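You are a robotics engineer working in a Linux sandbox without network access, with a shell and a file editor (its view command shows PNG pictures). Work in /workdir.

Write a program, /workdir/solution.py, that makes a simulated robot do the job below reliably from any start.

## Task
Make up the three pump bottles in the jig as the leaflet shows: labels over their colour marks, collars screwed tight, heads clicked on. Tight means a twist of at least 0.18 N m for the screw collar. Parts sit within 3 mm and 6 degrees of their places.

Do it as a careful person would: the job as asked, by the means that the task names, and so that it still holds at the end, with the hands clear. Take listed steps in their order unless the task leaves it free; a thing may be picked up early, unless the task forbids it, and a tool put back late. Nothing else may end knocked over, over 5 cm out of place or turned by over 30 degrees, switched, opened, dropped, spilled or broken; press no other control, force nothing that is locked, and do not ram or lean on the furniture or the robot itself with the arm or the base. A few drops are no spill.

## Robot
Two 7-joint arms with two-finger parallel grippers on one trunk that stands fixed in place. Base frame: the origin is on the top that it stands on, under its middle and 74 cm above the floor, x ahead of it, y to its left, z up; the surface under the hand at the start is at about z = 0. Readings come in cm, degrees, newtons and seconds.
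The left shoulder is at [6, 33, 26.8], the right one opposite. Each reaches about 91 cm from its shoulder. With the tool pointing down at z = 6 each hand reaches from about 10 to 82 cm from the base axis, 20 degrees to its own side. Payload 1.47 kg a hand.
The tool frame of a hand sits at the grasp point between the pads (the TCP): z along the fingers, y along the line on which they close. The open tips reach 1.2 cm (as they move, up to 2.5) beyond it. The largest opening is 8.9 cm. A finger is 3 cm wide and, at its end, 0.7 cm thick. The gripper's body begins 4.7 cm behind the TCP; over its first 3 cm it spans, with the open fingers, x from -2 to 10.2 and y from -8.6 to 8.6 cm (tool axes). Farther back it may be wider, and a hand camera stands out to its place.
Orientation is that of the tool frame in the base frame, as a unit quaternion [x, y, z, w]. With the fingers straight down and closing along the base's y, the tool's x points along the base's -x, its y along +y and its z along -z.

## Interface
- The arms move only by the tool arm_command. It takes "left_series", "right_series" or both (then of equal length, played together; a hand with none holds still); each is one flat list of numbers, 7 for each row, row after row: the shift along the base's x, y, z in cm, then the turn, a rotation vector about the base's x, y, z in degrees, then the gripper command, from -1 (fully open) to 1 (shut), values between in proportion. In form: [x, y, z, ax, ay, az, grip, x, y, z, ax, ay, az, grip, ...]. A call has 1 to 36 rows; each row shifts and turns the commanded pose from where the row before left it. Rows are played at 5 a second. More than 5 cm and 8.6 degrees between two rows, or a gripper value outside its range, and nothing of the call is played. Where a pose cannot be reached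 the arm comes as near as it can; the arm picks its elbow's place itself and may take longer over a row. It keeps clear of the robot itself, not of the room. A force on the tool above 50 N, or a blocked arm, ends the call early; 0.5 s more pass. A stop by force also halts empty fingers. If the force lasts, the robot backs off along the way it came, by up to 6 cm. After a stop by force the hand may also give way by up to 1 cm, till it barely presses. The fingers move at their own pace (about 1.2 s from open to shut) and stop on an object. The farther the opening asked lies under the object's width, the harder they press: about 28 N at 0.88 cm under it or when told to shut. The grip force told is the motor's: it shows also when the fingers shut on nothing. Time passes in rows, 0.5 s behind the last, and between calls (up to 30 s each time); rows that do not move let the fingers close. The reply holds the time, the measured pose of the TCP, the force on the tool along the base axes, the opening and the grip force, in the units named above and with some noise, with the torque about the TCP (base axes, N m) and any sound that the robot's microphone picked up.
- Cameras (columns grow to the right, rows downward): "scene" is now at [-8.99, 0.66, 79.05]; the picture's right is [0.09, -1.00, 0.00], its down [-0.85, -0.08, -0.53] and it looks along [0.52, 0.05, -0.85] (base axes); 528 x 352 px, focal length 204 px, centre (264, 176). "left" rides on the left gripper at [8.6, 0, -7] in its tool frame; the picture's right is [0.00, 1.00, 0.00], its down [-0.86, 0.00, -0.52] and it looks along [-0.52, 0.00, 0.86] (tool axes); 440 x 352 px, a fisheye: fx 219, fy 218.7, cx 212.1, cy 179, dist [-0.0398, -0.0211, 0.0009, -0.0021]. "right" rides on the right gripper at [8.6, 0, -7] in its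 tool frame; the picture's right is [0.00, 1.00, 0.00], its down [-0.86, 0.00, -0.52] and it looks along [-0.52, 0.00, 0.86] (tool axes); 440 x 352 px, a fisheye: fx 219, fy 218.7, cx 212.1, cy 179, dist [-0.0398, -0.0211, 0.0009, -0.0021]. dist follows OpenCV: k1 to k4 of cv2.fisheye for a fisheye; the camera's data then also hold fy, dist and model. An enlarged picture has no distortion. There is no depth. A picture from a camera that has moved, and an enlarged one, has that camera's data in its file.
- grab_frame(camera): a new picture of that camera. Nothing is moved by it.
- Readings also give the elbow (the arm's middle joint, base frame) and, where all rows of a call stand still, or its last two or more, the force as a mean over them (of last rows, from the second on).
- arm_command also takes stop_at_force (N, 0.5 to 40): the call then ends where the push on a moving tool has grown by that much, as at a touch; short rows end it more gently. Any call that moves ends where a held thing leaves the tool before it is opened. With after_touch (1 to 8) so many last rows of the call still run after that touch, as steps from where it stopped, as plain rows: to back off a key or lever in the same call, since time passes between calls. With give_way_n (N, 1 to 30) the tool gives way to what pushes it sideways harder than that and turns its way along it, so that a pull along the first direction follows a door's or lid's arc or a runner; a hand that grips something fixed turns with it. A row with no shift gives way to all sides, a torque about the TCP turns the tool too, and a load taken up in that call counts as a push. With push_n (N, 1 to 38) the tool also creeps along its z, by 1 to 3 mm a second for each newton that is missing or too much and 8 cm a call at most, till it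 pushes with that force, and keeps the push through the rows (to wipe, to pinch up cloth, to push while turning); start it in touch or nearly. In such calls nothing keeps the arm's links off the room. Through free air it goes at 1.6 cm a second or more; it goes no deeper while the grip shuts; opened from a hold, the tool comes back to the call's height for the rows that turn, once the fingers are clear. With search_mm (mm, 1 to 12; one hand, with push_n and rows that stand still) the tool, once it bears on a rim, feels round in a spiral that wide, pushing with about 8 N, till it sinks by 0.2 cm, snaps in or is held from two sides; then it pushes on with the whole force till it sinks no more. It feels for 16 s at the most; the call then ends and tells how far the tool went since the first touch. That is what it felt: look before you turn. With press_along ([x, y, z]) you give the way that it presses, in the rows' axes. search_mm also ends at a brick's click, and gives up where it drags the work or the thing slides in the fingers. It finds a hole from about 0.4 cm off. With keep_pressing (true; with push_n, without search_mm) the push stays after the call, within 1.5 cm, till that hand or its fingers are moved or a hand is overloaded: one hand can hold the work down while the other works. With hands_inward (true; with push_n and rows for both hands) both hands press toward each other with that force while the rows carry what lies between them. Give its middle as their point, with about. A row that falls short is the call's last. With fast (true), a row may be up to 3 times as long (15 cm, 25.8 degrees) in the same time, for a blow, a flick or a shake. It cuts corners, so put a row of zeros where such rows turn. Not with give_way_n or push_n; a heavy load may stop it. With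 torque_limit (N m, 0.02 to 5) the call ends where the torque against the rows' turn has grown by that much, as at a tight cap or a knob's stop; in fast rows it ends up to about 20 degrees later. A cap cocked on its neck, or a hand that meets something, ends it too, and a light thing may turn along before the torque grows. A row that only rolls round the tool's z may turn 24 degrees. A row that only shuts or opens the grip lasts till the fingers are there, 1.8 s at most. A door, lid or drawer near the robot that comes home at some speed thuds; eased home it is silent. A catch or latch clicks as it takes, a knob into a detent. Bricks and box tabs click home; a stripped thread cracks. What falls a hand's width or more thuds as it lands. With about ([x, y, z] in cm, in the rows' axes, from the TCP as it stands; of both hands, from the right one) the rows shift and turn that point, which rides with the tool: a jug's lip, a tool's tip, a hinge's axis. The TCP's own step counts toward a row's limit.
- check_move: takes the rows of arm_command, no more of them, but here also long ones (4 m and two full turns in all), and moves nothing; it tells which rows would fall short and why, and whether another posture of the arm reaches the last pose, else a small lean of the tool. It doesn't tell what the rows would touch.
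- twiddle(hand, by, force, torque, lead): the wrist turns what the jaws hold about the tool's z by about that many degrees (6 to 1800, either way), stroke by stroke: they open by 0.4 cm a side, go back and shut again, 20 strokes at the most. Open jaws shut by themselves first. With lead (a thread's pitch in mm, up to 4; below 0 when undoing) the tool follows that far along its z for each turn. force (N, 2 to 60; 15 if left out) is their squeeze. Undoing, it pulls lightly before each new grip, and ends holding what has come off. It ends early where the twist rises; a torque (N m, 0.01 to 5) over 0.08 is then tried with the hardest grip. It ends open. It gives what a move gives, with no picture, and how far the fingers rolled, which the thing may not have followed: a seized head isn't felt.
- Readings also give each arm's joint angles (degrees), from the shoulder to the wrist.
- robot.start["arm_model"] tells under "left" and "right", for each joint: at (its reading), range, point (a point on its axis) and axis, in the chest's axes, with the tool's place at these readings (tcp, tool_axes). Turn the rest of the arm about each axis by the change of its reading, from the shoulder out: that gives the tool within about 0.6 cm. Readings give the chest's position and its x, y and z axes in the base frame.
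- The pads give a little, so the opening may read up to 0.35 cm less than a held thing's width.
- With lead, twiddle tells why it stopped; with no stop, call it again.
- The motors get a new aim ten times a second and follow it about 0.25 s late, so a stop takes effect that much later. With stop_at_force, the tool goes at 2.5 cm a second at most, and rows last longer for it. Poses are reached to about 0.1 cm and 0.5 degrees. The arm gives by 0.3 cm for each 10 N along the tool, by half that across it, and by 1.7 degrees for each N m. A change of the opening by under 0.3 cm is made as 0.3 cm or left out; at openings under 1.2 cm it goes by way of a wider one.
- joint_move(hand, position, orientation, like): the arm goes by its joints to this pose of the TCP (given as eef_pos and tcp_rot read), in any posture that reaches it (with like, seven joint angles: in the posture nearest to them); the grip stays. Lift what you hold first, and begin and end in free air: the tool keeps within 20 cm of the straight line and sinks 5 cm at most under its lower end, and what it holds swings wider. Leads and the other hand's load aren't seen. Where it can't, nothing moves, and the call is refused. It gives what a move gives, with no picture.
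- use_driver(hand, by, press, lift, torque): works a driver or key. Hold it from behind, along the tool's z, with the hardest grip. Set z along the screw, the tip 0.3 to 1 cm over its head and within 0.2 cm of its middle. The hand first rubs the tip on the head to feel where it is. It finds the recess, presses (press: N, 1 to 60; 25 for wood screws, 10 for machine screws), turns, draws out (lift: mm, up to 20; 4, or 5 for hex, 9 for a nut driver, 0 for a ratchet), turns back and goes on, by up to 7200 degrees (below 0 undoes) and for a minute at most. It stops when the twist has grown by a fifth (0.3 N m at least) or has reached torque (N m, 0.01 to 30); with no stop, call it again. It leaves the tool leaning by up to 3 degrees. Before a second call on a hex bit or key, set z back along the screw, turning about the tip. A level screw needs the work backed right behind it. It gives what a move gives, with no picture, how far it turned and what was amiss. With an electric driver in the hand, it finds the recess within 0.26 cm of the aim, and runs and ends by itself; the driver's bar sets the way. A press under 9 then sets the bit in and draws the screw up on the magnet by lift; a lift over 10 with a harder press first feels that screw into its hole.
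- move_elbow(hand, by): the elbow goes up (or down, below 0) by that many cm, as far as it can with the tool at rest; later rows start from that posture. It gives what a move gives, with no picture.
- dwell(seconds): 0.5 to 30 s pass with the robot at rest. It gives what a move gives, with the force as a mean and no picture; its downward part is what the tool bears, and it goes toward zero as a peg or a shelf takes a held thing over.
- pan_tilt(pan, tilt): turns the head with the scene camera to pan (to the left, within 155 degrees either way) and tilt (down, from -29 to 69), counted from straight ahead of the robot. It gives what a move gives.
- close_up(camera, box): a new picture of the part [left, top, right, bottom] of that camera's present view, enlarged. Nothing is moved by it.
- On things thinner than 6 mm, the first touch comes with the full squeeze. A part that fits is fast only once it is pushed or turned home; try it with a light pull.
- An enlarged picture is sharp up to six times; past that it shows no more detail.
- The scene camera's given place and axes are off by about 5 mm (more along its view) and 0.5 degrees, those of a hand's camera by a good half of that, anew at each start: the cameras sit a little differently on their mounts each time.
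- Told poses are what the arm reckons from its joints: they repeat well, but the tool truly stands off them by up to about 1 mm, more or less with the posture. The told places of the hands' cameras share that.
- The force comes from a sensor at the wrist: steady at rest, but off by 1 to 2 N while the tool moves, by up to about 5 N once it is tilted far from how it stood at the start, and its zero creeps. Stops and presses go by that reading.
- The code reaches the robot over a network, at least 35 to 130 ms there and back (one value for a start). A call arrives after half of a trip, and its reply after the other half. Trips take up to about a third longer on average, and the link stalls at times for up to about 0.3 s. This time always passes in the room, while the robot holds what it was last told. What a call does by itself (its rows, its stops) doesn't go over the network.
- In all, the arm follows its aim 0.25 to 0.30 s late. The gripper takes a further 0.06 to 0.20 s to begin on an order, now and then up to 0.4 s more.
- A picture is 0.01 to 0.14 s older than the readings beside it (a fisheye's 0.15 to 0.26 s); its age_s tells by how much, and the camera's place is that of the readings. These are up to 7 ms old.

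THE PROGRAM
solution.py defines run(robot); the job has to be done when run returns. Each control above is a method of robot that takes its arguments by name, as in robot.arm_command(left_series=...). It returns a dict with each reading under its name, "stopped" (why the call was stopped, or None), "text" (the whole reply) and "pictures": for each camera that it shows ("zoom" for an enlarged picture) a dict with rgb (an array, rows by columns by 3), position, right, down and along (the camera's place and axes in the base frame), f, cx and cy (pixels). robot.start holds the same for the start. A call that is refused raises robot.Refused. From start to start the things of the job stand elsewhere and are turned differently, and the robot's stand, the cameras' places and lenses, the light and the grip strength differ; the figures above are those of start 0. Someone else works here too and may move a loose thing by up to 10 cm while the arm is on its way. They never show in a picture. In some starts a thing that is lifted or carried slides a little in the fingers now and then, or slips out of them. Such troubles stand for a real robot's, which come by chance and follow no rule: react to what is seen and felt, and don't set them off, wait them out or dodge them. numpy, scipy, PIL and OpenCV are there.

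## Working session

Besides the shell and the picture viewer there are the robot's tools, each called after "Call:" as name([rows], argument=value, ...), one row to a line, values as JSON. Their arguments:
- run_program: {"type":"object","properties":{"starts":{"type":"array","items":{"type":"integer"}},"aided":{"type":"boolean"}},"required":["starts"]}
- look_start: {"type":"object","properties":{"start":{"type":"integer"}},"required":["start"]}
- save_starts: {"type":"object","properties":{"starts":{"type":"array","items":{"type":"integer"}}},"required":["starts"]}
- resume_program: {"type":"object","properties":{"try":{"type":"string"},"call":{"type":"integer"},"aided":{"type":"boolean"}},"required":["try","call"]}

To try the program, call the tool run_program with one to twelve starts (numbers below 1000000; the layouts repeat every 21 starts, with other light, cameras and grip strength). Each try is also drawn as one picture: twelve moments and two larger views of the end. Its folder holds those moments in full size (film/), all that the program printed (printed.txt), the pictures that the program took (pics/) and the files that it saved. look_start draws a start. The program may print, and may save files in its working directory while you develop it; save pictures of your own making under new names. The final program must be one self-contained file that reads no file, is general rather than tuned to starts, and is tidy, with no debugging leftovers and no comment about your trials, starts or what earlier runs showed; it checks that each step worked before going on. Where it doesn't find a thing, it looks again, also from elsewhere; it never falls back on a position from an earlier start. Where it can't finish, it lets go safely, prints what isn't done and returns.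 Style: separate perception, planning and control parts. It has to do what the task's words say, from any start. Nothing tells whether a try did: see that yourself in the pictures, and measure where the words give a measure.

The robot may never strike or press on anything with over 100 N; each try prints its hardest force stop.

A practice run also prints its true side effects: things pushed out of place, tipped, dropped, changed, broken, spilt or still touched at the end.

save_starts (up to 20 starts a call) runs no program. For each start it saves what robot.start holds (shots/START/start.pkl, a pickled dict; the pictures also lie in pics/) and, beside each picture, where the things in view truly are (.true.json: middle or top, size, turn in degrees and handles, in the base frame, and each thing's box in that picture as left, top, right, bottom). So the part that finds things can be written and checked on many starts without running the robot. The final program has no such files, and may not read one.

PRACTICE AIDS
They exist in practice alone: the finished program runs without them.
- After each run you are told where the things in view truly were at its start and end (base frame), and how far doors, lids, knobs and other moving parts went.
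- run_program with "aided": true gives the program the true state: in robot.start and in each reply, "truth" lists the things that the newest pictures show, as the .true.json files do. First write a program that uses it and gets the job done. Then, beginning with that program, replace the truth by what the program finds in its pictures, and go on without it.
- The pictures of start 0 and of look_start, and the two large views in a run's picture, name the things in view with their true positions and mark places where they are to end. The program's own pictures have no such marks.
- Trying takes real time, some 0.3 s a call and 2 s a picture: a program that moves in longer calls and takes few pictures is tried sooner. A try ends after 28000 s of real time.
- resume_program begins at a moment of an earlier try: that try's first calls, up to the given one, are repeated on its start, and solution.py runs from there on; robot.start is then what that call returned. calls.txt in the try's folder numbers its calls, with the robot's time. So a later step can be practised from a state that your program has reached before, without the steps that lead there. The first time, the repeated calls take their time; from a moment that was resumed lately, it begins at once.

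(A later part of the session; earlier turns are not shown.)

```bash
cd /workdir && cat src/f_find.py src/g_hunt.py
```

```text
def hiders(view, point, things):
    """Those of the things that can come between a camera and something at a point."""
    def before(thing, piece):
        local, eye = (apply(inverse(thing.T), p) - piece.centre for p in (point, view.eye))
        nearest = np.clip(local, -piece.half, piece.half)
        return (eye - nearest) @ (local - nearest) < 0

    return [thing for thing in things if any(before(thing, piece) for piece in thing.pieces)]


def blockers(world, but=None):
    """The things that stand up from the table, save one."""
    things = [t for t in world.fixtures() if t.name in ("jig", "rack", "post")]
    return things + [part for part in world.parts if part is not but]


def sightings(world, views, part):
    """Places on the ground over which most views show the colour of a part, the likeliest first."""
    step, kind = 0.4, part.kind
    places = world.grounded(apply(world.bench, grid((-36, 32), (-60, 59), 0, step)))
    points = places + min(kind.width / 2, 1.2) * UP
    things = blockers(world) + [Thing("leaflet", LEAFLET, shifted(world.leaflet, (-1, 0, 0)))]
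    raised_ = places[..., 2] > JIG_TOP - 1
    votes, weights = 0, 0.02
    for view in views:
        values, seen = view.read(EVIDENCE[part.name](view) * (1 if kind is BOTTLE else oddness(view)), points, view.cover(things))
        seen[raised_] = view.read(values, points[raised_], view.cover([t for t in things if t.name not in ("jig", "rack")]))[1]
        weight = seen * 30 / np.maximum(np.linalg.norm(points - view.eye, axis=-1), 30)
        votes, weights = votes + weight * values, weights + weight
    votes = (votes / weights * world.on_table(places, 0.5)).astype(np.float32)
    size = min(kind.width / 3, 1.2) / step
    blobs = cv2.GaussianBlur(votes, (0, 0), size)
    if kind is not BOTTLE:
        blobs -= cv2.GaussianBlur(votes, (0, 0), 3.5 * size)
    peaks = np.argwhere((blobs >= cv2.dilate(blobs, np.ones((13, 13), np.uint8))) & (blobs > 0.12))
    rank = np.where(raised_, 0.0 if kind is INSERT else 0.3, 1.0) * blobs
    return [places[i, j] for i, j in sorted(peaks, key=lambda peak: -rank[tuple(peak)]) if rank[i, j]]


def best_views(views, point, things, count):
    """The sharpest of the views in which a point is in plain sight, with what covers each."""
    usable = []
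    for view in sorted(views, key=lambda v: -v.scale(point)):
        cover = view.cover(hiders(view, point, things))
        if view.read(cover, point[None], cover)[1][0]:
            usable.append((view, cover))
        if len(usable) == count:
            break
    return [view for view, _ in usable], [cover for _, cover in usable]


RESTING = (1.5, 1.5, 0.05, 0.2, 0.2, 25)
ANYHOW = (1.0, 1.0, 0.6, 15, 15, 15)
SUNK = (0.5, 0.5, 0.5, 3, 3, 15)
UNMOVED = (0.04, 0.04, 0.04, 0.3, 0.3, 0.3)
SLID = (0.04, 0.04, 0.4, 0.3, 0.3, 0.3)
SWUNG = (0.1, 0.04, 0.4, 0.5, 5, 0.5)
FINE = (0.3, 0.2, 0.12)


def search_pose(world, part, place, views):
    """The best fit of a part that lies anyhow near a place on the ground, or None if no view shows it."""
    kind, evidence = part.kind, outline_evidence(part)
    views, covers = best_views(views, place + UP, blockers(world, part), 4)
    if not views:
        return None
    guesses = [kind.laid(turn(UP, yaw) @ R, place) for R, period in kind.rests + kind.leans
               for yaw in range(0, period or 1, 15 if kind.long else 30)]
    if kind.long:
        guesses += [shifted(T, slide * T[:3, 2]) for T in guesses[::2] if T[2, 2] < 0.5 for slide in (-2.5, 2.5)]
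    reach = 0.5 + kind.size / 5
    fits = [Fit(kind, T, views[:3], evidence, RESTING, (reach, reach / 2), covers[:3]) for T in guesses]
    fits = [Fit(kind, fit.T, views, evidence, ANYHOW, (0.6, *FINE), covers)
            for fit in sorted(fits, key=lambda f: -f.score)[:6]]
    return prefer_resting(part, sorted(fits, key=lambda f: -f.score)[:3], views, covers)


def prefer_resting(part, fits, views, covers):
    """The best fit that lies flat on the ground near one of some free fits, unless the first is clearly better."""
    kind, flats = part.kind, []
    for fit in fits:
        R, middle = kind.levelled(fit.T[:3, :3]), apply(fit.T, kind.middle)
        T = min((kind.laid(R, np.append(middle[:2], z)) for z in (0.0, BOARD_TOP, JIG_TOP, RACK_TOP)),
                key=lambda T: abs(apply(T, kind.middle)[2] - middle[2]))
        flats.append(Fit(kind, T, views, outline_evidence(part), RESTING, FINE, covers))
    flat = max(flats, key=lambda f: f.score)
    return fits[0] if fits[0].score > flat.score + 0.1 else flat


def refit(world, part, views, spread, reaches=(0.6, *FINE), hidden_by=(), spin=0):
    """The fit of a part near where it is thought to be, turned by `spin` about its axis."""
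    covers = [view.cover([*hiders(view, part.middle, blockers(world, part)), *hidden_by]) for view in views]
    return Fit(part.shape, part.T @ pose(turn(UP, spin)), views, outline_evidence(part), spread, reaches, covers)


def measure(world, part, views):
    """The best fit of a part in close views of it, or None."""
    if part.lodged:
        covers = [view.cover(hiders(view, part.middle, blockers(world, part))) for view in views]
        return prefer_resting(part, [refit(world, part, views, ANYHOW)], views, covers)
    if part.propped:
        spins = range(0, 360, 30) if part.kind is HEAD else (0,)
        return max((refit(world, part, views, SUNK, (1.0, 0.6, *FINE), spin=spin) for spin in spins), key=lambda f: f.score)
    return search_pose(world, part, world.grounded(part.middle), views)


def perches(world, wanted):
    """The ways in which a missing part may sit in a hole or on another part."""
    kind, ways = wanted.kind, []
    for pocket in world.vacant(kind):
        T = shifted(world.seat(kind, pocket), kind.perch * UP)
        ways.append(Part(kind, T, wanted.colour, True, pocket if world.suits(wanted, pocket) else None))
        if kind is COLLAR:
            ways.append(Part(kind, shifted(T, 0.8 * UP) @ FLIPPED_COLLAR, propped=True))
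    if kind is INSERT:
        ways += [Part(kind, world.bench @ pose(None, (*hole, RACK_TOP)), propped=True) for hole in RACK_HOLES]
    return ways


def candidates(world, wanted, views, ruled_out):
    """Parts like a missing one that some views may show, each with its score, the best first."""
    kind, found = wanted.kind, []
    taken = [part.middle for part in world.parts + ruled_out if part.name == wanted.name]
    bulky = [thing for thing in blockers(world) if thing.name != INSERT.name]

    def fresh(point):
        return all(math.dist(point[:2], other[:2]) > 1.5 for other in taken)

    for part in perches(world, wanted):
        if fresh(part.middle):
            fit = refit(world, part, best_views(views, part.middle, bulky, 4)[0], (0.3, 0.3, 0.1, 1, 1, 30))
            part.T = fit.T
            found.append((fit.score, part))
    for place in [place for place in sightings(world, views, wanted) if fresh(place)][:6]:
        if not any(score > 0.5 for score, _ in found):
            fit = search_pose(world, wanted, place, views)
            if fit and fresh(apply(fit.T, kind.middle)) and world.on_table(apply(fit.T, kind.middle)):
                found.append((fit.score, Part(kind, fit.T, wanted.colour)))
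    return sorted(found, key=lambda item: -item[0])


def fit_in_hand(part, T, view, tool, width):
    """The pose of a held part: T, unless a view clearly shows that it has slid or swung between the pads."""
    kind, across = part.kind, tool[:3, 1]
    frame = axes(np.cross(across, np.cross(across, UP)) + 1e-3 * tool[:3, 2], np.cross(across, UP) + 1e-3 * tool[:3, 0])
    pads = apply(tool, (0, 0, finger_reach(width) - 0.8))

    def fit(slide, swing, spread, reaches=(0.7, 0.4, *FINE)):
        R = turn(across, swing)
        guess = pose(R, pads + slide * frame[:, 2] - R @ pads) @ T
        return Fit(kind, guess, [view], EVIDENCE[part.name], spread, reaches, frame=frame, pivot=pads)

    def merit(moved):
        """A pose counts the less, the more of the part it would hide and the higher it lies."""
        rise = (apply(moved.T, kind.middle) - apply(T, kind.middle))[2]
        return moved.score * min(moved.count / max(unmoved.count, 1) + 0.1, 1) - 0.06 * max(rise - 0.5, 0)

    unmoved, swinging = fit(0, 0, UNMOVED, FINE), kind.long and part.tilt > 20
    steady = kind is INSERT or kind is BOTTLE and not swinging
    motions = [(slides, (0,), SLID if steady else SWUNG) for slides in ((0, 0.5), np.arange(1, min(kind.size, 4), 0.6))]
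    if swinging:
        motions += [((0, 0.7, 1.4), swings, SWUNG) for swings in ((-13, 13), (-26, 26, -39, 39, -52, 52))]
    found, bar = T, max(unmoved.score + 0.12, 0.2 if swinging else 0.3)
    for slides, swings, spread in motions:
        moved = max((fit(slide, swing, spread) for slide in slides for swing in swings), key=merit)
        if merit(moved) > bar:
            found, bar = moved.T, merit(moved) + 0.06
    return found


def face_colour(world, views, image, T, centre, half, but=None):
    """The mean of an image over a patch that faces along the x axis of T, and how well it was seen."""
    patch = apply(T, centre + grid((-half[1], half[1]), (-half[0], half[0]), 0, 0.3)[..., ::-1])
    middle, total, weight = apply(T, centre), 0.0, 0.0
    for view in views:
        facing = T[:3, 0] @ unit(view.eye - middle)
        if facing > 0.3:
            cover = view.cover(hiders(view, middle + 0.3 * T[:3, 0], blockers(world, but)))
            values, seen = view.read(image(view), patch, cover)
            share = min(facing * view.scale(middle) / 5, 1) / seen.size
            total, weight = total + share * values[seen].sum(), weight + share * seen.sum()
    return total / max(weight, 1e-6), weight


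def label_chances(world, bottle, views):
    """For each side of a bottle, how much it looks like the labelled one: 0.5 where it was not seen."""
    chances = []
    for side in range(4):
        colour, weight = face_colour(world, views, EVIDENCE[bottle.name], bottle.T @ pose(turn(UP, 90 * side)),
                                     np.array([2.2, 0, 5.5]), (1.0, 1.8), bottle)
        chances.append(0.5 + (0.5 - colour) * min(weight / 0.5, 1))
    return np.array(chances)


def turn_to_label(world, bottle, views):
    """Turns a bottle's frame to the side that most likely bears the label; tells whether that is certain."""
    chances = label_chances(world, bottle, views)
    bottle.T = bottle.T @ pose(turn(UP, 90 * np.argmax(chances)))
    second, best = np.sort(chances)[-2:]
    print("label", bottle.name, chances)  # DEV
    return best > 0.7 and best - second > 0.15


def turn_to_openings(world, collar, views):
    """Turns a collar end for end if its two openings then match better; tells whether that is certain."""
    flipped = Part(COLLAR, collar.T @ FLIPPED_COLLAR)
    kept, turned = (sum(refit(world, part, views, RESTING, FINE).scores.values()) for part in (collar, flipped))
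    collar.T = collar.T if kept > turned else flipped.T
    print("openings", kept - turned)  # DEV
    return abs(kept - turned) > 0.1


def side_to_see(world, part, views):
    """Settles which way round a part is; if the views leave that in doubt, returns the side to look from next."""
    if part.kind is BOTTLE and part.tilt < 20 and not turn_to_label(world, part, views):
        return bearing(part.T[:3, 0])
    if part.kind is COLLAR and 45 < part.tilt < 135 and not turn_to_openings(world, part, views):
        return bearing(part.T[:3, 2]) + 180 * len(views)
    return None


def read_marks(world, views):
    """The colours of the marks in front of the pockets, or None if the views leave them in doubt."""
    front = world.bench @ pose(turn(UP, 180))
    found = {}
    for colour, (pocket, y) in itertools.product(COLOURS, enumerate(POCKET_PLACES)):
        value, weight = face_colour(world, views, EVIDENCE[f"{colour} bottle"], front, np.array([4.5, -y, 3.55]), (1.5, 0.45))
        found[colour, pocket] = value * min(weight / 0.5, 1)
    orders = sorted((sum(found[colour, pocket] for pocket, colour in enumerate(order)), order)
                    for order in itertools.permutations(COLOURS))
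    return orders[-1][1] if orders[-1][0] - orders[-2][0] > 0.5 else None


def in_sight(eye, points, things):
    """Which points no thing hides from an eye."""
    clear = np.ones(points.shape[:-1], bool)
    for thing in things:
        start, ends = (apply(inverse(thing.T), p) for p in (eye, points))
        for piece in thing.pieces:
            half = piece.half - np.array([0.2, 0.2, 0]) * piece.corner
            a, b = ((piece.centre + side * half - start) / (ends - start) for side in (-1, 1))
            clear &= np.minimum(a, b).max(axis=-1) > np.minimum(np.maximum(a, b).min(axis=-1), 1)
    return clear


def known_edges(world, view, width):
    """A mask of the leaflet and of the edges of the other known things."""
    known = view.cover([Thing("leaflet", LEAFLET, shifted(world.leaflet, (-0.8, 0, 0)))])
    for thing in [t for t in world.fixtures() if t.name in ("jig", "rack", "board")] + world.parts:
        for piece in thing.pieces:
            for points in (piece.points, piece.points[piece.points[:, 2] == piece.points[:, 2].max()]):
                mask = np.zeros_like(known)
                view.paint(mask, apply(thing.T, points))
                known |= cv2.morphologyEx(mask, cv2.MORPH_GRADIENT, np.ones((3, 3), np.uint8))
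    return cv2.dilate(known, np.ones((width, width), np.uint8))


def stray_white(world, view):
    """Positive where a view is white though no known pale thing is there, and negative where it is not white."""
    def cover(kind):
        return view.cover([Thing(kind.name, part.shape.outlined, part.T) for part in world.parts if part.kind is kind]) > 0

    pale = view.cover([thing for thing in world.fixtures() if thing.name in ("jig", "rack", "leaflet", "post")]) > 0
    pale = cv2.dilate(np.uint8(pale & ~cover(BOTTLE) | cover(INSERT)), np.ones((3, 3), np.uint8))
    return np.float32((whiteness(view) - 0.3) * (1 - pale))


class RodSearch:
    """Finds a long part that lies or leans anyhow near a place, by its two flanks and its colour.

    A rod is the part's middle and the direction of its axis. Random rods climb to where they
    match the pictures, which get sharper from stage to stage while the rods get fewer.
    """

    CELL, HALF = 0.6, np.array([15.0, 19.0, 10.0])
    STAGES = ((0.5, 4000, 8), (0.3, 800, 20), (0.15, 200, 30), (0.07, 40, 30))

    def __init__(self, world, part, place, views):
        self.part, self.views, self.place = part, views, place
        self.along, self.radii = (part.kind.flanks - (part.kind.middle[2], 0)).T
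        self.low = np.append(place[:2] - self.HALF[:2], -self.CELL)
        counts = (2 * self.HALF / self.CELL).astype(int)
        cells = self.low + (np.moveaxis(np.indices(counts), 0, -1) + 0.5) * self.CELL
        things = blockers(world, part) + [thing for thing in world.fixtures() if thing.name == "leaflet"]
        self.seen = [view.read(view.robot_mask(), cells, view.robot_mask())[1] & in_sight(view.eye, cells, things)
                     for view in views]
        self.room = Space(world.fixtures() + world.parts).clearance(np.pad(cells, [(0, 0)] * 3 + [(0, 1)])[..., None, :])
        self.fields = [edge_field(view) * (1 - known_edges(world, view, 3))[..., None] for view in views]
        self.strays = [stray_white(world, view) for view in views]
        self.random = np.random.default_rng(len(views))

    def poses(self, count=10):
        rods = np.hstack([self.low + self.random.random((500000, 3)) * self.HALF * (2, 2, 1.35),
                          unit(self.random.normal(size=(500000, 3)) * (1, 1, 0.8))])
        rods = rods[np.abs(np.concatenate([self._gaps(some) for some in np.array_split(rods, 20)]) - 0.2) < 1]
        for blur, kept, rounds in self.STAGES:
            maps = self._maps(blur)
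            scores = np.concatenate([self._scores(some, maps) for some in np.array_split(rods, len(rods) // 20000 + 1)])
            best = self._distinct(rods, scores)[:kept]
            rods, scores = rods[best], scores[best]
            for _ in range(rounds):
                tried = self._jiggled(rods, blur)
                tried_scores = self._scores(tried, maps)
                better = tried_scores > scores
                rods[better], scores[better] = tried[better], tried_scores[better]
        best = self._distinct(rods, scores)[:count]
        turns = [axes(rod[3:], UP + 0.01) for rod in rods[best]]
        return [pose(R, rod[:3] - R @ self.part.kind.middle) for R, rod in zip(turns, rods[best])]

    @staticmethod
    def _distinct(rods, scores):
        """The best rod of each neighbourhood, the best first."""
        order = np.argsort(-scores)[:20000]
        return order[np.sort(np.unique(np.floor(rods[order] * (0.4, 0.4, 0.4, 2, 2, 2)), axis=0, return_index=True)[1])]

    def _jiggled(self, rods, blur):
        random, count = self.random, (len(rods), 1)
        rods = rods + random.normal(size=rods.shape) * random.uniform(0.3, 1.5, count) * blur * np.repeat((0.8, 0.2), 3)
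        slides = random.normal(size=count) * random.choice((0, 0.4, 2), count)
        return np.hstack([rods[:, :3] + slides * rods[:, 3:], unit(rods[:, 3:]) * random.choice((1, 1, 1, 1, -1), count)])

    def _points(self, rods):
        points = rods[:, None, :3] + self.along[:, None] * rods[:, None, 3:]
        cells = np.clip(((points - self.low) / self.CELL).astype(int), 0, np.array(self.room.shape) - 1)
        return points, tuple(np.moveaxis(cells, -1, 0))

    def _gaps(self, rods):
        return (self.room[self._points(rods)[1]] - self.radii).min(axis=1)

    def _maps(self, blur):
        colour = paleness if self.part.kind is INSERT else EVIDENCE[self.part.name]
        maps = []
        for view, field, stray in zip(self.views, self.fields, self.strays):
            size = max(blur * view.scale(self.place), 0.8)
            field, *others = (cv2.GaussianBlur(image, (0, 0), size) for image in (field, colour(view), stray))
            maps.append((np.clip(field * size * 1.3, -1, 1), *others))
        return maps

    def _scores(self, rods, maps):
        points, cells = self._points(rods)
        total, weight = 0, 0.2 * len(self.views) * len(self.along)
        for view, seen, (field, colour, stray) in zip(self.views, self.seen, maps):
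            side = unit(np.cross(rods[:, 3:], rods[:, :3] - view.eye))[:, None] * self.radii[:, None]
            a, b = view.project(points + side), view.project(points - side)
            right, down = unit((a + b)[:, -1] - (a + b)[:, 0]).T
            normal = np.column_stack([down ** 2 - right ** 2, -2 * right * down])[:, None]
            flanks = [(view.sample(field, pixels) * normal).sum(axis=2) for pixels in (a, b)]
            edges = np.maximum(np.mean(flanks, axis=0) + np.min(flanks, axis=0), -0.2) / 2
            if self.part.kind is BOTTLE:
                across = [view.sample(colour, a + share * (b - a)) for share in (0.15, 0.5, 0.85, -0.25, 1.25)]
                merit = edges + (np.mean(across[:3], axis=0) + np.max(across[:3], axis=0) - np.mean(across[3:], axis=0)) / 2
            else:
                pale, white = (view.sample(image, (a + b) / 2) for image in (colour, stray))
                merit = edges * (0.3 + 0.7 * pale) + 1.5 * self.radii * white
            total, weight = total + (merit * seen[cells]).sum(axis=1), weight + seen[cells].sum(axis=1)
        gaps = self._gaps(rods)
        return total / weight - 0.2 * np.maximum(0, -gaps - 0.6) - 0.1 * np.maximum(0, gaps - 1)


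def hunt(world, wanted, place, views):
    """Parts like a missing long one that lie or lean anyhow near a place, each with its score, the best first."""
    kind, found = wanted.kind, []
    for T in RodSearch(world, wanted, place, views).poses():
        part = Part(kind, T, wanted.colour)
        part.lodged = True
        fit = max((refit(world, part, views, ANYHOW, (1.6, 0.8, 0.5, *FINE) if kind is BOTTLE else (0.6, *FINE), spin=spin)
                   for spin in np.linspace(0, kind.symmetry, 4 if kind.symmetry else 1, endpoint=False)), key=lambda f: f.score)
        part.T = fit.T
        found.append((fit.score, part))
    return sorted(found, key=lambda item: -item[0])
```

```bash
cd /workdir && cat src/k_kin.py src/l_plan.py
```

```text
# ---------------------------------------------------------------------------------------------
# Planning: where the arms can go without touching anything.
# ---------------------------------------------------------------------------------------------

class Kinematics:
    """An arm's joints. Link frames coincide with the base axes when all joints read zero."""

    def __init__(self, model, chest):
        self.limits = np.radians(model["range"])
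        self.points = np.array(model["point"]) + chest
        self._set_axes(unit(model["axis"]))
        self.rest = pose(np.array(model["tool_axes"]).T, np.array(model["tcp"]) + chest)
        frames = self.frames(-np.radians([model["at"]]))[0]
        self.points = np.array([apply(frames[i], self.points[i]) for i in range(7)])
        self._set_axes(np.array([frames[i, :3, :3] @ self.axes[i] for i in range(7)]))
        self.rest = frames[7] @ self.rest
        self.shoulder = self.points[0]
        self.side = math.copysign(1, self.shoulder[1] - chest[1])
        rows = [(link, beads(np.multiply(a, (1, self.side, 1)), np.multiply(b, (1, self.side, 1)), radius))
                for link, a, b, radius in LINKS]
        self.link_of = np.concatenate([np.full(len(spheres), link) for link, spheres in rows])
        self.links = np.vstack([spheres for _, spheres in rows])
        self.links[:, :2] += self.shoulder[:2]

    def _set_axes(self, joint_axes):
        self.axes = joint_axes
        self.skew = np.array([np.cross(np.eye(3), a) for a in joint_axes])
        self.skew2 = self.skew @ self.skew

    def frames(self, Q):
        """Poses of the fixed foot and the seven links, for each row of joint angles."""
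        steps = np.zeros((len(Q), 7, 4, 4))
        R = np.eye(3) + np.sin(Q)[..., None, None] * self.skew + (1 - np.cos(Q))[..., None, None] * self.skew2
        steps[..., :3, :3] = R
        steps[..., :3, 3] = self.points - (R @ self.points[..., None])[..., 0]
        steps[..., 3, 3] = 1
        frames = np.empty((len(Q), 8, 4, 4))
        frames[:, 0] = np.eye(4)
        for i in range(7):
            frames[:, i + 1] = frames[:, i] @ steps[:, i]
        return frames

    def tool(self, Q):
        return self.frames(Q)[:, 7] @ self.rest

    def spheres(self, Q, hand):
        """Spheres round the links and then those of `hand`, for each row of joint angles."""
        frames = self.frames(Q)
        F = frames[:, self.link_of]
        links = np.empty((len(Q), len(self.links), 4))
        links[..., :3] = (F[..., :3, :3] @ self.links[:, :3, None])[..., 0] + F[..., :3, 3]
        links[..., 3] = self.links[:, 3]
        return np.concatenate([links, carried(frames[:, 7] @ self.rest, hand)], axis=1)

    def _motions(self, Q):
        """The tool's pose, and how each joint shifts and turns it."""
        frames = self.frames(Q)
        tool = frames[:, 7] @ self.rest
        A = (frames[:, :7, :3, :3] @ self.axes[..., None])[..., 0]
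        P = (frames[:, :7, :3, :3] @ self.points[..., None])[..., 0] + frames[:, :7, :3, 3]
        return tool, np.concatenate([np.cross(A, tool[:, None, :3, 3] - P) / 30, A], axis=2)

    def swivel(self, Q):
        """The joint motion that swings the elbow and leaves the tool at rest."""
        return np.linalg.svd(self._motions(Q)[1])[0][..., 6]

    def _step(self, Q, goals, damping):
        tool, J = self._motions(Q)
        error = np.concatenate([(goals[..., :3, 3] - tool[:, :3, 3]) / 30,
                                rot_log(goals[..., :3, :3] @ tool[:, :3, :3].transpose(0, 2, 1))], axis=1)
        weights = np.linalg.solve(J.transpose(0, 2, 1) @ J + damping * np.eye(6), error[..., None])
        return (J @ weights)[..., 0], np.linalg.norm(error, axis=1)

    def solve(self, goals, seeds, rounds=40):
        """Joint angles near each seed that reach its goal, and which of them do."""
        Q = np.array(seeds, float)
        for _ in range(rounds):
            step, error = self._step(Q, goals, 2e-3)
            step *= np.minimum(1, 0.5 / (np.abs(step).max(axis=1, keepdims=True) + 1e-9))
            Q += step
            Q[:, 6] = (Q[:, 6] + np.pi) % (2 * np.pi) - np.pi
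            Q = np.clip(Q, self.limits[:, 0], self.limits[:, 1])
        return Q, self._step(Q, goals, 2e-3)[1] < 1e-3

    def follow(self, Q, paths):
        """The joint angles that the controller passes through along each path of close poses."""
        Q = np.array(Q, float)
        trace, good = [], np.ones(len(Q), bool)
        for k in range(paths.shape[1]):
            before = Q
            for _ in range(3):
                step, error = self._step(Q, paths[:, k], 1e-5)
                Q = Q + np.clip(step, -0.5, 0.5)
            good &= (error < 3e-3) & (np.abs(Q - before).max(axis=1) < 0.45)
            trace.append(Q)
        return np.stack(trace, axis=1), good

    def slack(self, Q):
        """Degrees left to the nearest joint limit."""
        return np.degrees(np.minimum(Q - self.limits[:, 0], self.limits[:, 1] - Q).min(axis=-1))


class Space:
    """Distances from spheres to a set of things, up to FAR."""

    FAR = 5.0

    def __init__(self, things, doubt=0.0):
        self.solids, self.doubt = [], doubt
        for thing in things:
            for piece in thing.pieces:
                R = thing.T[:3, :3]
                self.solids.append((apply(thing.T, piece.centre), R, np.abs(R) @ piece.half, piece))

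    def clearance(self, spheres):
        """The least gap of each set of spheres along the last but one axis; negative on overlap."""
        flat = spheres.reshape(-1, 4)
        x, y, z, radius = np.ascontiguousarray(flat.T)
        radius = radius + self.doubt
        reach = radius + self.FAR
        gaps = np.full(len(flat), self.FAR)
        for centre, R, extent, piece in self.solids:
            near = np.flatnonzero(np.abs(z - centre[2]) < extent[2] + reach)
            near = near[np.abs(y[near] - centre[1]) < extent[1] + reach[near]]
            near = near[np.abs(x[near] - centre[0]) < extent[0] + reach[near]]
            if len(near):
                q = np.abs((flat[near, :3] - centre) @ R) - piece.half
                across = self._box(q[:, 0] + piece.corner, q[:, 1] + piece.corner) - piece.corner
                gaps[near] = np.minimum(gaps[near], self._box(across, q[:, 2]) - radius[near])
        return gaps.reshape(spheres.shape[:-1]).min(axis=-1)

    @staticmethod
    def _box(a, b):
        return np.hypot(np.maximum(a, 0), np.maximum(b, 0)) + np.minimum(np.maximum(a, b), 0)


def sphere_gaps(sets, others):
    """The least gap between each set of spheres and one other set."""
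    flat = sets.reshape(-1, 4)
    gaps = (cdist(flat[:, :3], others[:, :3]) - others[:, 3]).min(axis=1) - flat[:, 3]
    return gaps.reshape(sets.shape[:-1]).min(axis=-1)


def lowest(spheres):
    return (spheres[..., 2] - spheres[..., 3]).min(axis=-1)


def straight(poses, steps):
    """The given poses with evenly spaced ones in between."""
    return np.array([poses[0]] + [between(A, B, (k + 1) / steps) for A, B in zip(poses, poses[1:]) for k in range(steps)])


class Station:
    """A posture from which an arm's tool can follow some poses in straight lines."""

    def __init__(self, arm, poses, trace, cost):
        self.arm, self.poses, self.trace, self.cost = arm, poses, trace, cost
        self.choice = None


class Planner:
    """Finds postures and routes for one arm at a time, `berth` clear of the other arm's foot."""

    HAND_BULK = np.array([(0, 0, -15, 4.5), (0, 0, -9, 5.5), (9, 0, -8.3, 2.2), (0, 4.5, -4, 4.0), (0, -4.5, -4, 4.0)])

    def __init__(self, world, arms):
        self.world, self.arms = world, arms
        self.random = np.random.default_rng(0)
        self.berth = 2.0
        self.unreached = {arm: np.full((1, 7), np.inf) for arm in arms}

    def other(self, arm):
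        return next(a for a in self.arms if a is not arm)

    def space(self, without=()):
        return Space([t for t in self.world.obstacles() if t not in without and t.name not in without],
                     self.world.doubt)

    def link_gaps(self, arm, Q, space):
        """The least gaps between the arm's links and the room or its own body, and to the other arm's foot."""
        kin, other = arm.kin, self.other(arm).kin
        spheres = kin.spheres(Q, self.HAND_BULK)
        link = np.append(kin.link_of, np.full(len(self.HAND_BULK), 7))
        gaps = space.clearance(spheres[:, (link > 1) & (link < 7)])
        for outer, inner in ((link >= 5, link <= 2), (link == 7, (link == 3) | (link == 4))):
            a, b = spheres[:, outer, None], spheres[:, None, inner]
            own = np.linalg.norm(a[..., :3] - b[..., :3], axis=-1) - a[..., 3] - b[..., 3]
            gaps = np.minimum(gaps, own.min(axis=(1, 2)) + 0.5)
        return gaps, sphere_gaps(spheres[:, link > 1], other.links[other.link_of < 2])

    def seeds(self, arm, goals):
        kin = arm.kin
        wrists = goals[:, :3, 3] - 22 * goals[:, :3, 2] - kin.shoulder
        heading = np.degrees(np.arctan2(wrists[:, 1], wrists[:, 0])) * kin.axes[0, 2]
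        shapes = np.array([(-swivel, -15, swivel, 110, roll, 75, 0) for swivel in (0, -35, 35) for roll in (0, -90, 90)]
                          + [(-swivel, 25, -swivel, 70, 0, 80, 0) for swivel in (-40, 40)]
                          + [(0, -15, 0, 110, 0, -20, 0)], float)
        seeds = np.repeat(shapes[None], len(goals), axis=0)
        seeds[..., 0] += heading[:, None]
        return np.concatenate([np.radians(seeds), np.broadcast_to(arm.joints, (len(goals), 1, 7))], axis=1)

    def stations(self, arm, courses, space):
        """For each list of tool poses the best station, or None. The hand itself is not checked."""
        steps = 3 + int(max([gap(A, B)[1] for A, B in zip(courses[0], courses[0][1:])], default=0) / 20)
        paths = np.array([straight(poses, steps) for poses in courses])
        seeds = self.seeds(arm, paths[:, 0])
        owner, Q = np.repeat(np.arange(len(paths)), seeds.shape[1]), seeds.reshape(-1, 7)
        found = [None] * len(paths)
        for _ in range(2):
            cramped = {}
            for k, trace, cost, room in sorted(self._traces(arm, paths, owner, Q, space), key=lambda t: t[2]):
                if room > 1.2 and (found[k] is None or cost < found[k].cost):
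                    found[k] = Station(arm, courses[k], trace, cost)
                cramped.setdefault(k, trace[0] if room < 3 else None)
            cramped = {k: q for k, q in cramped.items() if q is not None}
            if not cramped:
                break
            Q, swings = np.array(list(cramped.values())), np.array([-1.3, -0.85, -0.4, 0.4, 0.85, 1.3])
            Q = (Q[:, None] + swings[:, None] * arm.kin.swivel(Q)[:, None]).reshape(-1, 7)
            owner = np.repeat(list(cramped), len(swings))
        return found

    def _traces(self, arm, paths, owner, seeds, space):
        """For each seed that leads along its path: the path's number, the joint angles, a cost and the least gap."""
        kin = arm.kin
        Q, good = kin.solve(paths[owner, 0], seeds)
        good &= (kin.slack(Q) > 6) & (cdist(Q, self.unreached[arm], "chebyshev").min(axis=1) > 0.3)
        if not good.any():
            return []
        owner = owner[good]
        traces, good = kin.follow(Q[good], paths[owner])
        slack = kin.slack(traces).min(axis=1)
        good &= slack > 6
        if not good.any():
            return []
        owner, traces, slack = owner[good], traces[good], slack[good]
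        gaps, to_other = (g.reshape(len(traces), -1).min(axis=1) for g in self.link_gaps(arm, traces.reshape(-1, 7), space))
        gaps, J = np.minimum(gaps, to_other - self.berth), np.degrees(traces)
        costs = (np.maximum(0, 30 - slack) / 20 + np.maximum(0, 4 - gaps) / 2 + np.clip(14 - to_other, 0, 6) / 2
                 + np.maximum(0, 45 - J[..., 3].min(axis=1)) / 25 + np.maximum(0, -50 - J[:, 0, 1]) / 15
                 + np.maximum(0, 25 - np.abs(J[..., 5]).min(axis=1)) / 20
                 + 0.3 * (J[:, 0, 2] / 70) ** 2 + 0.3 * (J[:, 0, 4] / 100) ** 2
                 + np.ptp(J[..., :6], axis=1).max(axis=1) / 100
                 + np.abs(J[:, 0] - np.degrees(arm.joints)).sum(axis=1) / 800)
        return zip(owner, traces, costs, gaps)

    def best_station(self, arms, courses, costs, space, batch=24):
        """The cheapest station of any of the arms for any of the courses (its `choice`), or None."""
        order, best = np.argsort(costs, kind="stable"), None
        for first in range(0, len(order), batch):
            chosen = order[first:first + batch]
            if best and costs[chosen[0]] + 0.4 > best.cost:
                break
            for arm in arms:
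                for k, station in zip(chosen, self.stations(arm, [courses[k] for k in chosen], space)):
                    if station:
                        station.cost, station.choice = station.cost + costs[k], k
                        best = station if not best or station.cost < best.cost else best
        return best

    def viewpoint(self, arms, target, distance, azimuth_cost=None, slants=(27, 42), beyond=None):
        """A station from which a hand's camera has a clear view of a point.

        azimuth_cost rates the direction in which the camera stands off from the point.
        """
        sight = np.array([-LENS[0], 0.0, math.sqrt(distance ** 2 - LENS[0] ** 2)])
        poses, costs = [], []
        for azimuth, slant, roll in itertools.product(range(0, 360, 20), slants, (0, -40, 40, -90, 90, 180)):
            out = level(azimuth) * math.sin(math.radians(slant)) + UP * math.cos(math.radians(slant))
            R = turn(out, roll) @ axes(-out, UP) @ axes(sight, (0, 0, -1)).T
            poses.append(pose(R, target + distance * out - R @ LENS))
            costs.append(angle(R[:, 2], -UP) / 50 + (azimuth_cost(azimuth) if azimuth_cost else 0))
        poses, costs = np.array(poses), np.array(costs)
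        space = self.space()
        lenses = poses[:, :3, :3] @ LENS + poses[:, :3, 3]
        rays = target + unit(lenses - target)[:, None] * np.linspace(1.5, distance, 16)[:, None]
        rays = np.concatenate([rays, np.full((*rays.shape[:2], 1), -self.world.doubt)], axis=2)
        hidden = self.space([beyond, "unseen"]).clearance(rays)
        hands = carried(poses, hand_spheres(WIDEST))
        costs += 3.0 * (hidden < 0.1) + np.maximum(0, 1 - hidden) + np.maximum(0, PART_CEILING - lowest(hands)) / 4
        free = space.clearance(hands) > 2.0
        return self.best_station(arms, poses[free, None], costs[free], space)

    def rest(self, arm, busy=None):
        """A station near the arm's own shoulder, away from the spheres `busy` of the other arm."""
        kin, space = arm.kin, self.space()
        courses, costs = [], []
        spots = ((26, 6), (26, 18), (34, 6), (34, 18), (34, 30))
        for heading, (radius, height) in itertools.product((20, 0, 45, 80, 120, -25), spots):
            out = level(heading * kin.side)
            courses.append([pose(axes(-UP + out * height / 30, out), kin.shoulder + radius * out + height * UP)])
            costs.append(abs(heading - 20) / 100 + radius / 30 + height / 40)
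        load, best = arm.load(), None
        for station, cost in zip(self.stations(arm, courses, space), costs):
            if station:
                moving = kin.spheres(station.trace[:1], load)[:, np.count_nonzero(kin.link_of < 2):]
                apart = 20.0 if busy is None else min(sphere_gaps(moving, busy)[0], 20.0)
                station.cost += cost + (20 - apart) ** 2 / 60
                if apart > 3 and space.clearance(moving)[0] > 3 and (not best or station.cost < best.cost):
                    best = station
        return best

    def rule_out(self, station):
        """Keeps postures like that of a station from being chosen again."""
        self.unreached[station.arm] = np.vstack([self.unreached[station.arm], station.trace[0]])

    def widen_berth(self):
        self.berth = min(self.berth + 4, 10)

    def route(self, arm, goal, stride):
        """Joint angles to pass through on a free way to `goal`, if possible above all loose parts; or None.

        They lie at most `stride` degrees apart.
        """
        way = self._way(arm, goal, PART_CEILING) or self._way(arm, goal, 0.0)
        return way and [q for a, b in zip(way, way[1:]) for q in self._split(arm.kin, a, b, stride)]

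    def _way(self, arm, goal, floor):
        kin, other, start = arm.kin, self.other(arm), arm.joints
        space, load = self.space(), arm.load()
        standing = other.kin.spheres(other.joints[None], other.load())[0]

        def clearance(Q):
            hand = carried(kin.tool(Q), load)
            body = kin.spheres(Q, self.HAND_BULK)[:, np.count_nonzero(kin.link_of < 2):]
            gaps = [space.clearance(hand), self.link_gaps(arm, Q, space)[0], sphere_gaps(body, standing) - 2]
            return np.column_stack([np.min(gaps, axis=0), lowest(hand) - floor + 2.5])

        ends = np.array([start, goal])
        end_gaps, end_tools = clearance(ends) - 0.15, kin.tool(ends)

        def free(Q):
            away = cdist(kin.tool(Q)[:, :3, 3], end_tools[:, :3, 3])
            return (clearance(Q) > np.minimum(2.5, (end_gaps + 0.2 * away[..., None]).min(axis=1))).all(axis=1)

        def passable(a, b):
            count = int(np.degrees(np.abs(b - a) @ (1.2, 1.2, 1, 1, 0.6, 0.6, 0.3)) / 4) + 3
            return free(np.linspace(a, b, count)).all()

        direct = np.linspace(start, goal, 5)
        detours = [shifted(T, lift * UP + back * unit((kin.shoulder - T[:3, 3]) * (1, 1, 0)))
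                   for lift, back in ((6, 0), (14, 0), (8, 12)) for T in kin.tool(direct)]
        extra, good = kin.solve(np.array(detours), np.tile(direct, (3, 1)))
        extra, nodes, known = extra[good], ends, {}
        for spread in (0.15, 0.3, 0.5, 0.8, 0.3, None):
            extra = extra[kin.slack(extra) > 8]
            nodes = np.vstack([nodes, extra[free(extra)][:25]]) if len(extra) else nodes
            way = self._search(nodes, known, passable)
            if way or spread is None:
                return way and list(nodes[way])
            extra = self.random.normal(self.random.choice(np.vstack([direct, direct, nodes[:17]]), 80), spread)

    @staticmethod
    def _search(nodes, known, passable, budget=120):
        """The shortest way from node 0 to node 1, checking links only as they are needed."""
        lengths = cdist(*[nodes * (1.2, 1.2, 1, 1, 0.6, 0.6, 0.4)] * 2) + 0.3
        for _ in range(budget):
            for (a, b), good in known.items():
                if not good:
                    lengths[a, b] = lengths[b, a] = 0
            before = dijkstra(lengths, indices=1, return_predecessors=True)[1]
            way = [0]
            while way[-1] > 1 or len(way) == 1:
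                way.append(before[way[-1]])
            if way[-1] < 0:
                return None
            for link in zip(way, way[1:]):
                if link not in known:
                    known[link] = passable(*nodes[list(link)])
                if not known[link]:
                    break
            else:
                return way
        return None

    def _split(self, kin, a, b, stride):
        """Cuts a joint-space line into stretches that are short and straight enough for joint_move."""
        tools = kin.tool(np.linspace(a, b, 9))
        tips = tools[:, :3, 3]
        bend = np.linalg.norm(tips - np.linspace(tips[0], tips[-1], 9), axis=1).max()
        distance, degrees = np.sum([gap(A, B) for A, B in zip(tools, tools[1:])], axis=0)
        short = max(3 * distance, degrees, *np.degrees(np.abs(b - a))) < stride
        if short and bend < 12 and tips[:, 2].min() > min(tips[0, 2], tips[-1, 2]) - 2.5:
            return [b]
        return self._split(kin, a, (a + b) / 2, stride) + self._split(kin, (a + b) / 2, b, stride)
```

```bash
cd /workdir && cat src/l_reach.py
```

```text
RELEASE = 0.9
LEAST_GAP, BRUSHING = 0.14, -0.3

# A way to deal with a part: the goals to take it to, the steepest pitch of the hold, a cost for
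# what is left to do afterwards, and the least gap between the fingers and what lies round the part.
Choice = collections.namedtuple("Choice", "goals steepest left least_gap", defaults=(180, 0, LEAST_GAP))


class Hold:
    """A way to hold a part: the tool's pose in the part's frame, and the openings on it and before."""

    def __init__(self, tool, width, opening, cost):
        self.tool, self.width, self.opening, self.cost = tool, width, opening, cost

    def moved(self, tool):
        return Hold(tool, self.width, self.opening, self.cost)


class Goal:
    """A pose in which a part is let go, `fall` above its rest: in a pocket's stack, in a hole or on the ground."""

    def __init__(self, rest, fall, cost, pocket=None, propped=False):
        self.rest, self.fall, self.cost, self.pocket = rest, fall, cost, pocket
        self.propped = propped or pocket is not None
        self.T = shifted(rest, fall * UP)

    def moved(self, shift):
        return Goal(shifted(self.rest, shift), self.fall, self.cost, self.pocket, self.propped)


@functools.cache
def hand_room(width, opening):
    """Spheres round the room that a hand needs to close from one opening to another."""
    spheres = hand_spheres(opening)
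    spheres[:, 3] += 0.4 * (spheres[:, 2] < -2.5)
    closed = hand_spheres(width)
    return np.vstack([spheres, closed[closed[:, 2] > finger_reach(width) - 1]])


@functools.cache
def ways_to_hold(kind, grip):
    """Tool poses in a part's frame that bring the pads onto a grip: poses, pitches, costs and groups.

    Pitch 0 is from the part's top; the poses of one group differ only by small shifts.
    """
    (low, high), reach = grip.heights, finger_reach(grip.width)
    line = np.outer(np.linspace(low, high, 25), UP)
    rolls = np.array([grip.frame @ pose(turn(UP, roll)) for roll in grip.rolls])
    centres = (high - 1.5, (low + high) / 2, low + 1.5) if high - low > 3 else ((low + high) / 2,)
    pitches = (0, 180, *(sign * pitch for pitch in (7, 14, 25, 35, 45, 55, 65, 77, 90, 103, 125, 135, 145, 155, 166, 173) for sign in (1, -1)))
    shifts = list(itertools.product((0.1, 0.3, 0.55, 0.8, 1.1, 1.4), (0, -0.5, 0.5, -0.8, 0.8, -1.05, 1.05, -1.3, 1.3)))
    rows = []
    for group, (pitch, centre) in enumerate(itertools.product(pitches, centres)):
        R = turn((0, 1, 0), 180 + pitch)
        for bite, side in shifts:
            T = pose(R, centre * UP + R @ (side, 0, bite - reach))
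            x, _, z = apply(inverse(T), line).T
            inset = np.minimum(np.minimum(1.55 - np.abs(x), reach - z), z - reach + 4)
            firmness = np.clip(inset / 0.5, 0, 1).mean() * (high - low) / min(high - low, 2.5)
            if firmness > 0.3 and inset.max() > 0.4:
                cost = grip.cost + 3 * (1 - min(firmness, 1)) + 4 * max(0.6 - firmness, 0) + 0.2 * abs(side) + 0.1 * (high - centre) * (len(centres) > 1)
                rows += [(roll @ T, pitch, cost, group * len(rolls) + k) for k, roll in enumerate(rolls)]
    return tuple(map(np.array, zip(*rows)))


def raised(T, spheres, least):
    """A pose lifted till the spheres that ride with it are above all loose parts."""
    return shifted(T, max(least, PART_CEILING + 1 - lowest(carried(T, spheres))) * UP)


def drawn_back(T, distance):
    return shifted(T, -distance * T[:3, 2])


class Handling:
    """Chooses how a part is grasped and where it is put."""

    GROUND = ("table", "board")
    GOOD_ENOUGH = 6.0

    def __init__(self, planner):
        self.planner, self.world = planner, planner.world
        self.failed_grasps, self.detours = [], 0

    def seats(self, part, pockets):
        """The goals that mount a part over one of the pockets."""
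        kind, goals = part.kind, []
        yaws = (0,) if kind is BOTTLE else range(-180, 180, 15)
        for pocket, yaw, fall in itertools.product(pockets, yaws, (0, 1) if kind is COLLAR else (0,)):
            T = self.world.seat(kind, pocket) @ pose(turn(UP, yaw), kind.perch * UP)
            goals.append(Goal(T, fall, 1 + abs(yaw) / 200 if kind is HEAD and yaw else 3 * fall, pocket))
        return sorted(goals, key=lambda goal: goal.cost)

    def free_spots(self, part, R, falls=(0,)):
        """The goals that lay a part, turned by R and any yaw, on roomy level ground near the jig."""
        world, around = self.world, np.array([level(a) for a in range(0, 360, 45)])
        places = world.grounded(apply(world.bench, grid((-26, 14), (-36, 52), 0, 2.0).reshape(-1, 3)))
        radius = np.linalg.norm((part.kind.points - part.kind.middle) @ R[:2].T, axis=1).max() + 1
        even = np.ptp(world.grounded(places[:, None] + radius * around)[..., 2], axis=1) < 0.1
        places = places[even & (places[:, 2] < BOARD_TOP + 1) & world.on_table(places, 8)]
        probes = np.column_stack([places + UP, np.full(len(places), radius + 1.5)])[:, None]
        room = self.planner.space([part, *self.GROUND]).clearance(probes)
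        tall = Space([thing for thing in world.fixtures() if thing.name in ("post", "walls", "leaflet")])
        headroom = tall.clearance(np.column_stack([places + 20 * UP, np.full(len(places), 18.0)])[:, None])
        elbow_room = cdist(places[:, :2], [arm.kin.shoulder[:2] for arm in self.planner.arms]).min(axis=1)
        costs = (np.linalg.norm(places - world.bench[:3, 3], axis=1) / 30 - room / 2.5
                 + np.maximum(0, 3 - headroom) / 4 + np.maximum(0, 27 - elbow_room) / 4)
        costs[room <= 0] = np.inf
        goals = []
        for _ in range(6):
            best = np.argmin(costs)
            if np.isfinite(costs[best]):
                goals += [Goal(part.kind.laid(turn(UP, yaw) @ R, places[best]), fall, costs[best] + 2 + 3 * fall)
                          for yaw in range(0, 360, 30) for fall in falls]
            costs[np.linalg.norm(places - places[best], axis=1) < 7] = np.inf
        return sorted(goals, key=lambda goal: goal.cost)

    def refuges(self, part, R):
        """The goals that lay down a part that is held turned by R, as near to a way of resting as can be."""
        rest, goals = part.kind.levelled(R), []
        for share in (0, 0.35, 0.6, 1):
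            spots = self.free_spots(part, between(pose(rest), pose(R), share)[:3, :3], (0, 0.8))
            goals += [Goal(goal.rest, goal.fall, goal.cost + 6 * share) for goal in spots]
        return sorted(goals, key=lambda goal: goal.cost)

    def rack_spots(self, part):
        """The goals that stand a part, as it is, on the rack, where a level hand can get at it."""
        R, goals = part.kind.levelled(part.T[:3, :3]), []
        for place, yaw in itertools.product(RACK_SHELVES, range(-60, 61, 30)):
            turned = turn(UP, bearing(self.world.bench[:3, 0]) + yaw - bearing(R[:, 0])) @ R
            goals.append(Goal(part.kind.laid(turned, apply(self.world.bench, (*place, RACK_TOP))), 0, abs(yaw) / 60))
        return sorted(goals, key=lambda goal: goal.cost)

    def _support(self, kind, goal):
        """The things right under a goal."""
        if goal.pocket is None:
            height = apply(goal.T, kind.points)[:, 2].min() - goal.fall
            return [Thing("ground", [block((-30, 30), (-30, 30), (height - 9, height))], pose(None, goal.T[:3, 3] * (1, 1, 0)))]
        stack = [part for part in self.world.parts if part.pocket == goal.pocket and part.kind is not kind]
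        return stack + [thing for thing in self.world.fixtures() if thing.name == "jig"] * (kind is BOTTLE)

    def holds(self, part, choice):
        """The holds that leave the hand room at the part and over the goals, the best first."""
        kind, planner, best = part.kind, self.planner, {}
        highest = max(choice.goals, key=lambda goal: goal.fall)
        own, support = Space([Thing(kind.name, kind.pieces, pose())]), Space(self._support(kind, highest))
        on_rack = part.middle[2] > RACK_TOP
        under, flattest = ((*self.GROUND, "rack"), 0.25) if on_rack else (self.GROUND, -0.22)
        ground = Space([thing for thing in self.world.fixtures() if thing.name in under])
        others = planner.space([part, *under])
        for grip, spare in itertools.product(kind.grips, (1.8, 0.9) if choice.least_gap > 0 else (0.9, 0.6)):
            tools, pitches, costs, groups = ways_to_hold(kind, grip)
            at_part, at_goal = part.T @ tools, highest.T @ tools
            keep = np.flatnonzero((np.abs(pitches) <= choice.steepest) & (at_part[:, 2, 2] < flattest)
                                  & (np.abs(at_part[:, 2, 1]) < 0.62) & (at_goal[:, 2, 2] < 0.6))
            room, letting_go = (hand_room(grip.width, grip.width + more) for more in (spare, RELEASE))
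            for space, poses, spheres, least in ((ground, at_part, room, choice.least_gap),
                                                 (support, at_goal, letting_go, 0.1),
                                                 (own, tools, hand_spheres(grip.width + 0.5), 0.2),
                                                 (others, at_part, room, choice.least_gap)):
                keep = keep[space.clearance(carried(poses[keep], spheres)) > least] if len(keep) else keep
            if not len(keep):
                continue
            to_ground, to_others = (space.clearance(carried(at_part[keep], room)) for space in (ground, others))
            total = (costs[keep] + 0.6 * (spare < 1) + np.abs(pitches[keep]) / 60 + 2.5 * np.abs(at_part[keep, 2, 1])
                     + np.degrees(np.arccos(-at_part[keep, 2, 2].clip(-1, 1))) / 50
                     + 2 * np.maximum(0, 1 - to_others) + 3 * np.maximum(0, 0.35 - to_ground)
                     + 15 * (np.maximum(0, LEAST_GAP - to_others) + np.maximum(0, LEAST_GAP - to_ground))
                     + 3 * np.maximum(0, 0.5 - support.clearance(carried(at_goal[keep], letting_go))))
            for T in self.failed_grasps:
                total += 1.5 * (np.linalg.norm((at_part[keep] - T)[:, :3] * (3, 3, 3, 1), axis=(1, 2)) < 1.8)
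            for k, cost in zip(keep, total):
                if (grip, groups[k]) not in best or cost < best[grip, groups[k]].cost:
                    best[grip, groups[k]] = Hold(tools[k], grip.width, grip.width + spare, cost)
        return sorted(best.values(), key=lambda hold: hold.cost)

    @staticmethod
    def _clear_of(part, hold):
        """How far the tool has to draw back to have its finger tips clear of the part."""
        return min(finger_reach(hold.width) - apply(inverse(hold.tool), part.kind.points)[:, 2].min() + 1.2, 7.0)

    def pick_course(self, part, hold):
        """Tool poses above the part, just before it, on it, and with it lifted."""
        hand, grasp = hand_room(hold.width, hold.opening), part.T @ hold.tool
        ready = drawn_back(grasp, self._clear_of(part, hold))
        load = np.vstack([hand, carried(inverse(hold.tool), part.kind.spheres)])
        return [raised(ready, hand, 1), ready, grasp, raised(grasp, load, 4)]

    def put_course(self, part, hold, goal):
        """Tool poses above the goal, on it, clear of the part, and lifted away."""
        hand, release = hand_room(hold.width, hold.width + RELEASE), goal.T @ hold.tool
        clear = drawn_back(release, self._clear_of(part, hold))
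        load = np.vstack([hand, carried(inverse(hold.tool), part.kind.spheres)])
        return [raised(release, load, 4 if goal.pocket is None else part.kind.hover), release, clear, raised(clear, hand, 2)]

    @staticmethod
    def _gaps(courses, spheres, space):
        """The least gap of the spheres along each course."""
        courses = np.array(courses)
        halfway = courses[:, 1:].copy()
        halfway[..., :3, 3] = (courses[:, 1:, :3, 3] + courses[:, :-1, :3, 3]) / 2
        return space.clearance(carried(np.concatenate([courses, halfway], axis=1), spheres)).min(axis=1)

    def put_station(self, arm, part, hold, goals):
        """The best station to put a held part at one of the goals, and that goal; or None."""
        planner, hand = self.planner, hand_room(hold.width, hold.width + RELEASE)
        space = planner.space([part])
        courses = np.array([self.put_course(part, hold, goal) for goal in goals])
        free = np.flatnonzero(self._gaps(courses, hand, space) > 0.08)
        if not len(free):
            return None
        bulk = hand[hand[:, 2] < -2.5]
        costs = np.array([goals[k].cost for k in free]) + np.maximum(0, 1.5 - self._gaps(courses[free], bulk, space))
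        station = planner.best_station([arm], courses[free], costs, space)
        return station and (station, goals[free[station.choice]])

    def pick_station(self, part, choice):
        """The best station to grasp a part such that it can be put at one of a choice's goals, and the hold; or None."""
        planner, space, goals = self.planner, self.planner.space([part]), choice.goals
        holds, best, tries = self.holds(part, choice) if goals else [], None, 0
        for first in range(0, min(len(holds), 240), 24):
            batch = [(hold, self.pick_course(part, hold)) for hold in holds[first:first + 24]]
            batch = [(hold, course) for hold, course in batch
                     if self._gaps([course], hand_room(hold.width, hold.opening), space)[0] > choice.least_gap]
            options = [(hold, station) for arm in planner.arms if batch
                       for (hold, _), station in zip(batch, planner.stations(arm, [c for _, c in batch], space)) if station]
            for hold, station in sorted(options, key=lambda option: option[0].cost + option[1].cost):
                station.cost += hold.cost
                tries += 1 + 5 * bool(best)
                if tries > 60 or best and station.cost + goals[0].cost + 0.5 > best[0].cost:
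                    break
                put = self.put_station(station.arm, part, hold, goals)
                if put and (not best or station.cost + put[0].cost < best[0].cost):
                    station.cost += put[0].cost
                    best = (station, hold)
            if best or tries > 60:
                break
        return best

    def choices(self, part, pockets):
        """Ways to deal with a part, from the plainest way to mount it to a mere move into the open."""
        kind, seats = part.kind, self.seats(part, pockets)
        if part.tilt < (20 if kind is BOTTLE else 120):
            yield Choice(seats, 0)
            yield Choice(seats, 35)
        if kind is not INSERT and 10 < part.tilt < 120:
            yield Choice(self.free_spots(part, np.eye(3)), 90)
        if kind is not BOTTLE:
            yield Choice(seats, 110)
        if part.tilt > 120:
            if kind is not BOTTLE and part.middle[2] < RACK_TOP:
                yield Choice(self.rack_spots(part))
            for R, _ in kind.rests:
                if abs(R[2, 2]) < 0.5:
                    yield Choice(self.free_spots(part, R, (0, 0.4, 0.8)), left=4)
        spots = [goal for goal in self.free_spots(part, kind.levelled(part.T[:3, :3]))
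                 if not self.detours or self.planner.random.random() < 0.3]
        yield Choice(spots, left=6)
        yield Choice(spots, left=12, least_gap=0.0)
        yield Choice(spots, left=30, least_gap=BRUSHING)

    def plan(self, part, pockets):
        """The station and hold to grasp a part by, and the goals to take it to; or None."""
        best, least, detour = None, math.inf, False
        for choice in self.choices(part, pockets):
            left = choice.left * (1 + self.detours)
            found = self.pick_station(part, choice) if least > self.GOOD_ENOUGH + left else None
            if found and found[0].cost + left < least:
                best, least, detour = (*found, choice.goals), found[0].cost + left, left > 0
        self.detours = self.detours + 1 if detour else 0
        return best

    def overhead_station(self, part, height, yaws, rolls, opening):
        """The best station to work straight down on a mounted part, with the tool rolled to and fro."""
        courses = []
        for yaw in yaws:
            T = pose(axes(-UP, level(yaw)), np.append(part.T[:2, 3], height))
            turned = [pose(turn(UP, roll) @ T[:3, :3], T[:3, 3]) for roll in rolls]
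            courses.append([shifted(T, 7 * UP), T, *turned, shifted([T, *turned][-1], 7 * UP)])
        space = self.planner.space([p for p in self.world.parts if p.pocket == part.pocket])
        hand = hand_room(opening, opening)
        gaps = np.array([space.clearance(carried(straight(course, 3), hand)).min() for course in courses])
        free = np.flatnonzero(gaps > LEAST_GAP)
        return self.planner.best_station(self.planner.arms, [courses[k] for k in free], np.maximum(0, 2 - gaps[free]), space)
```

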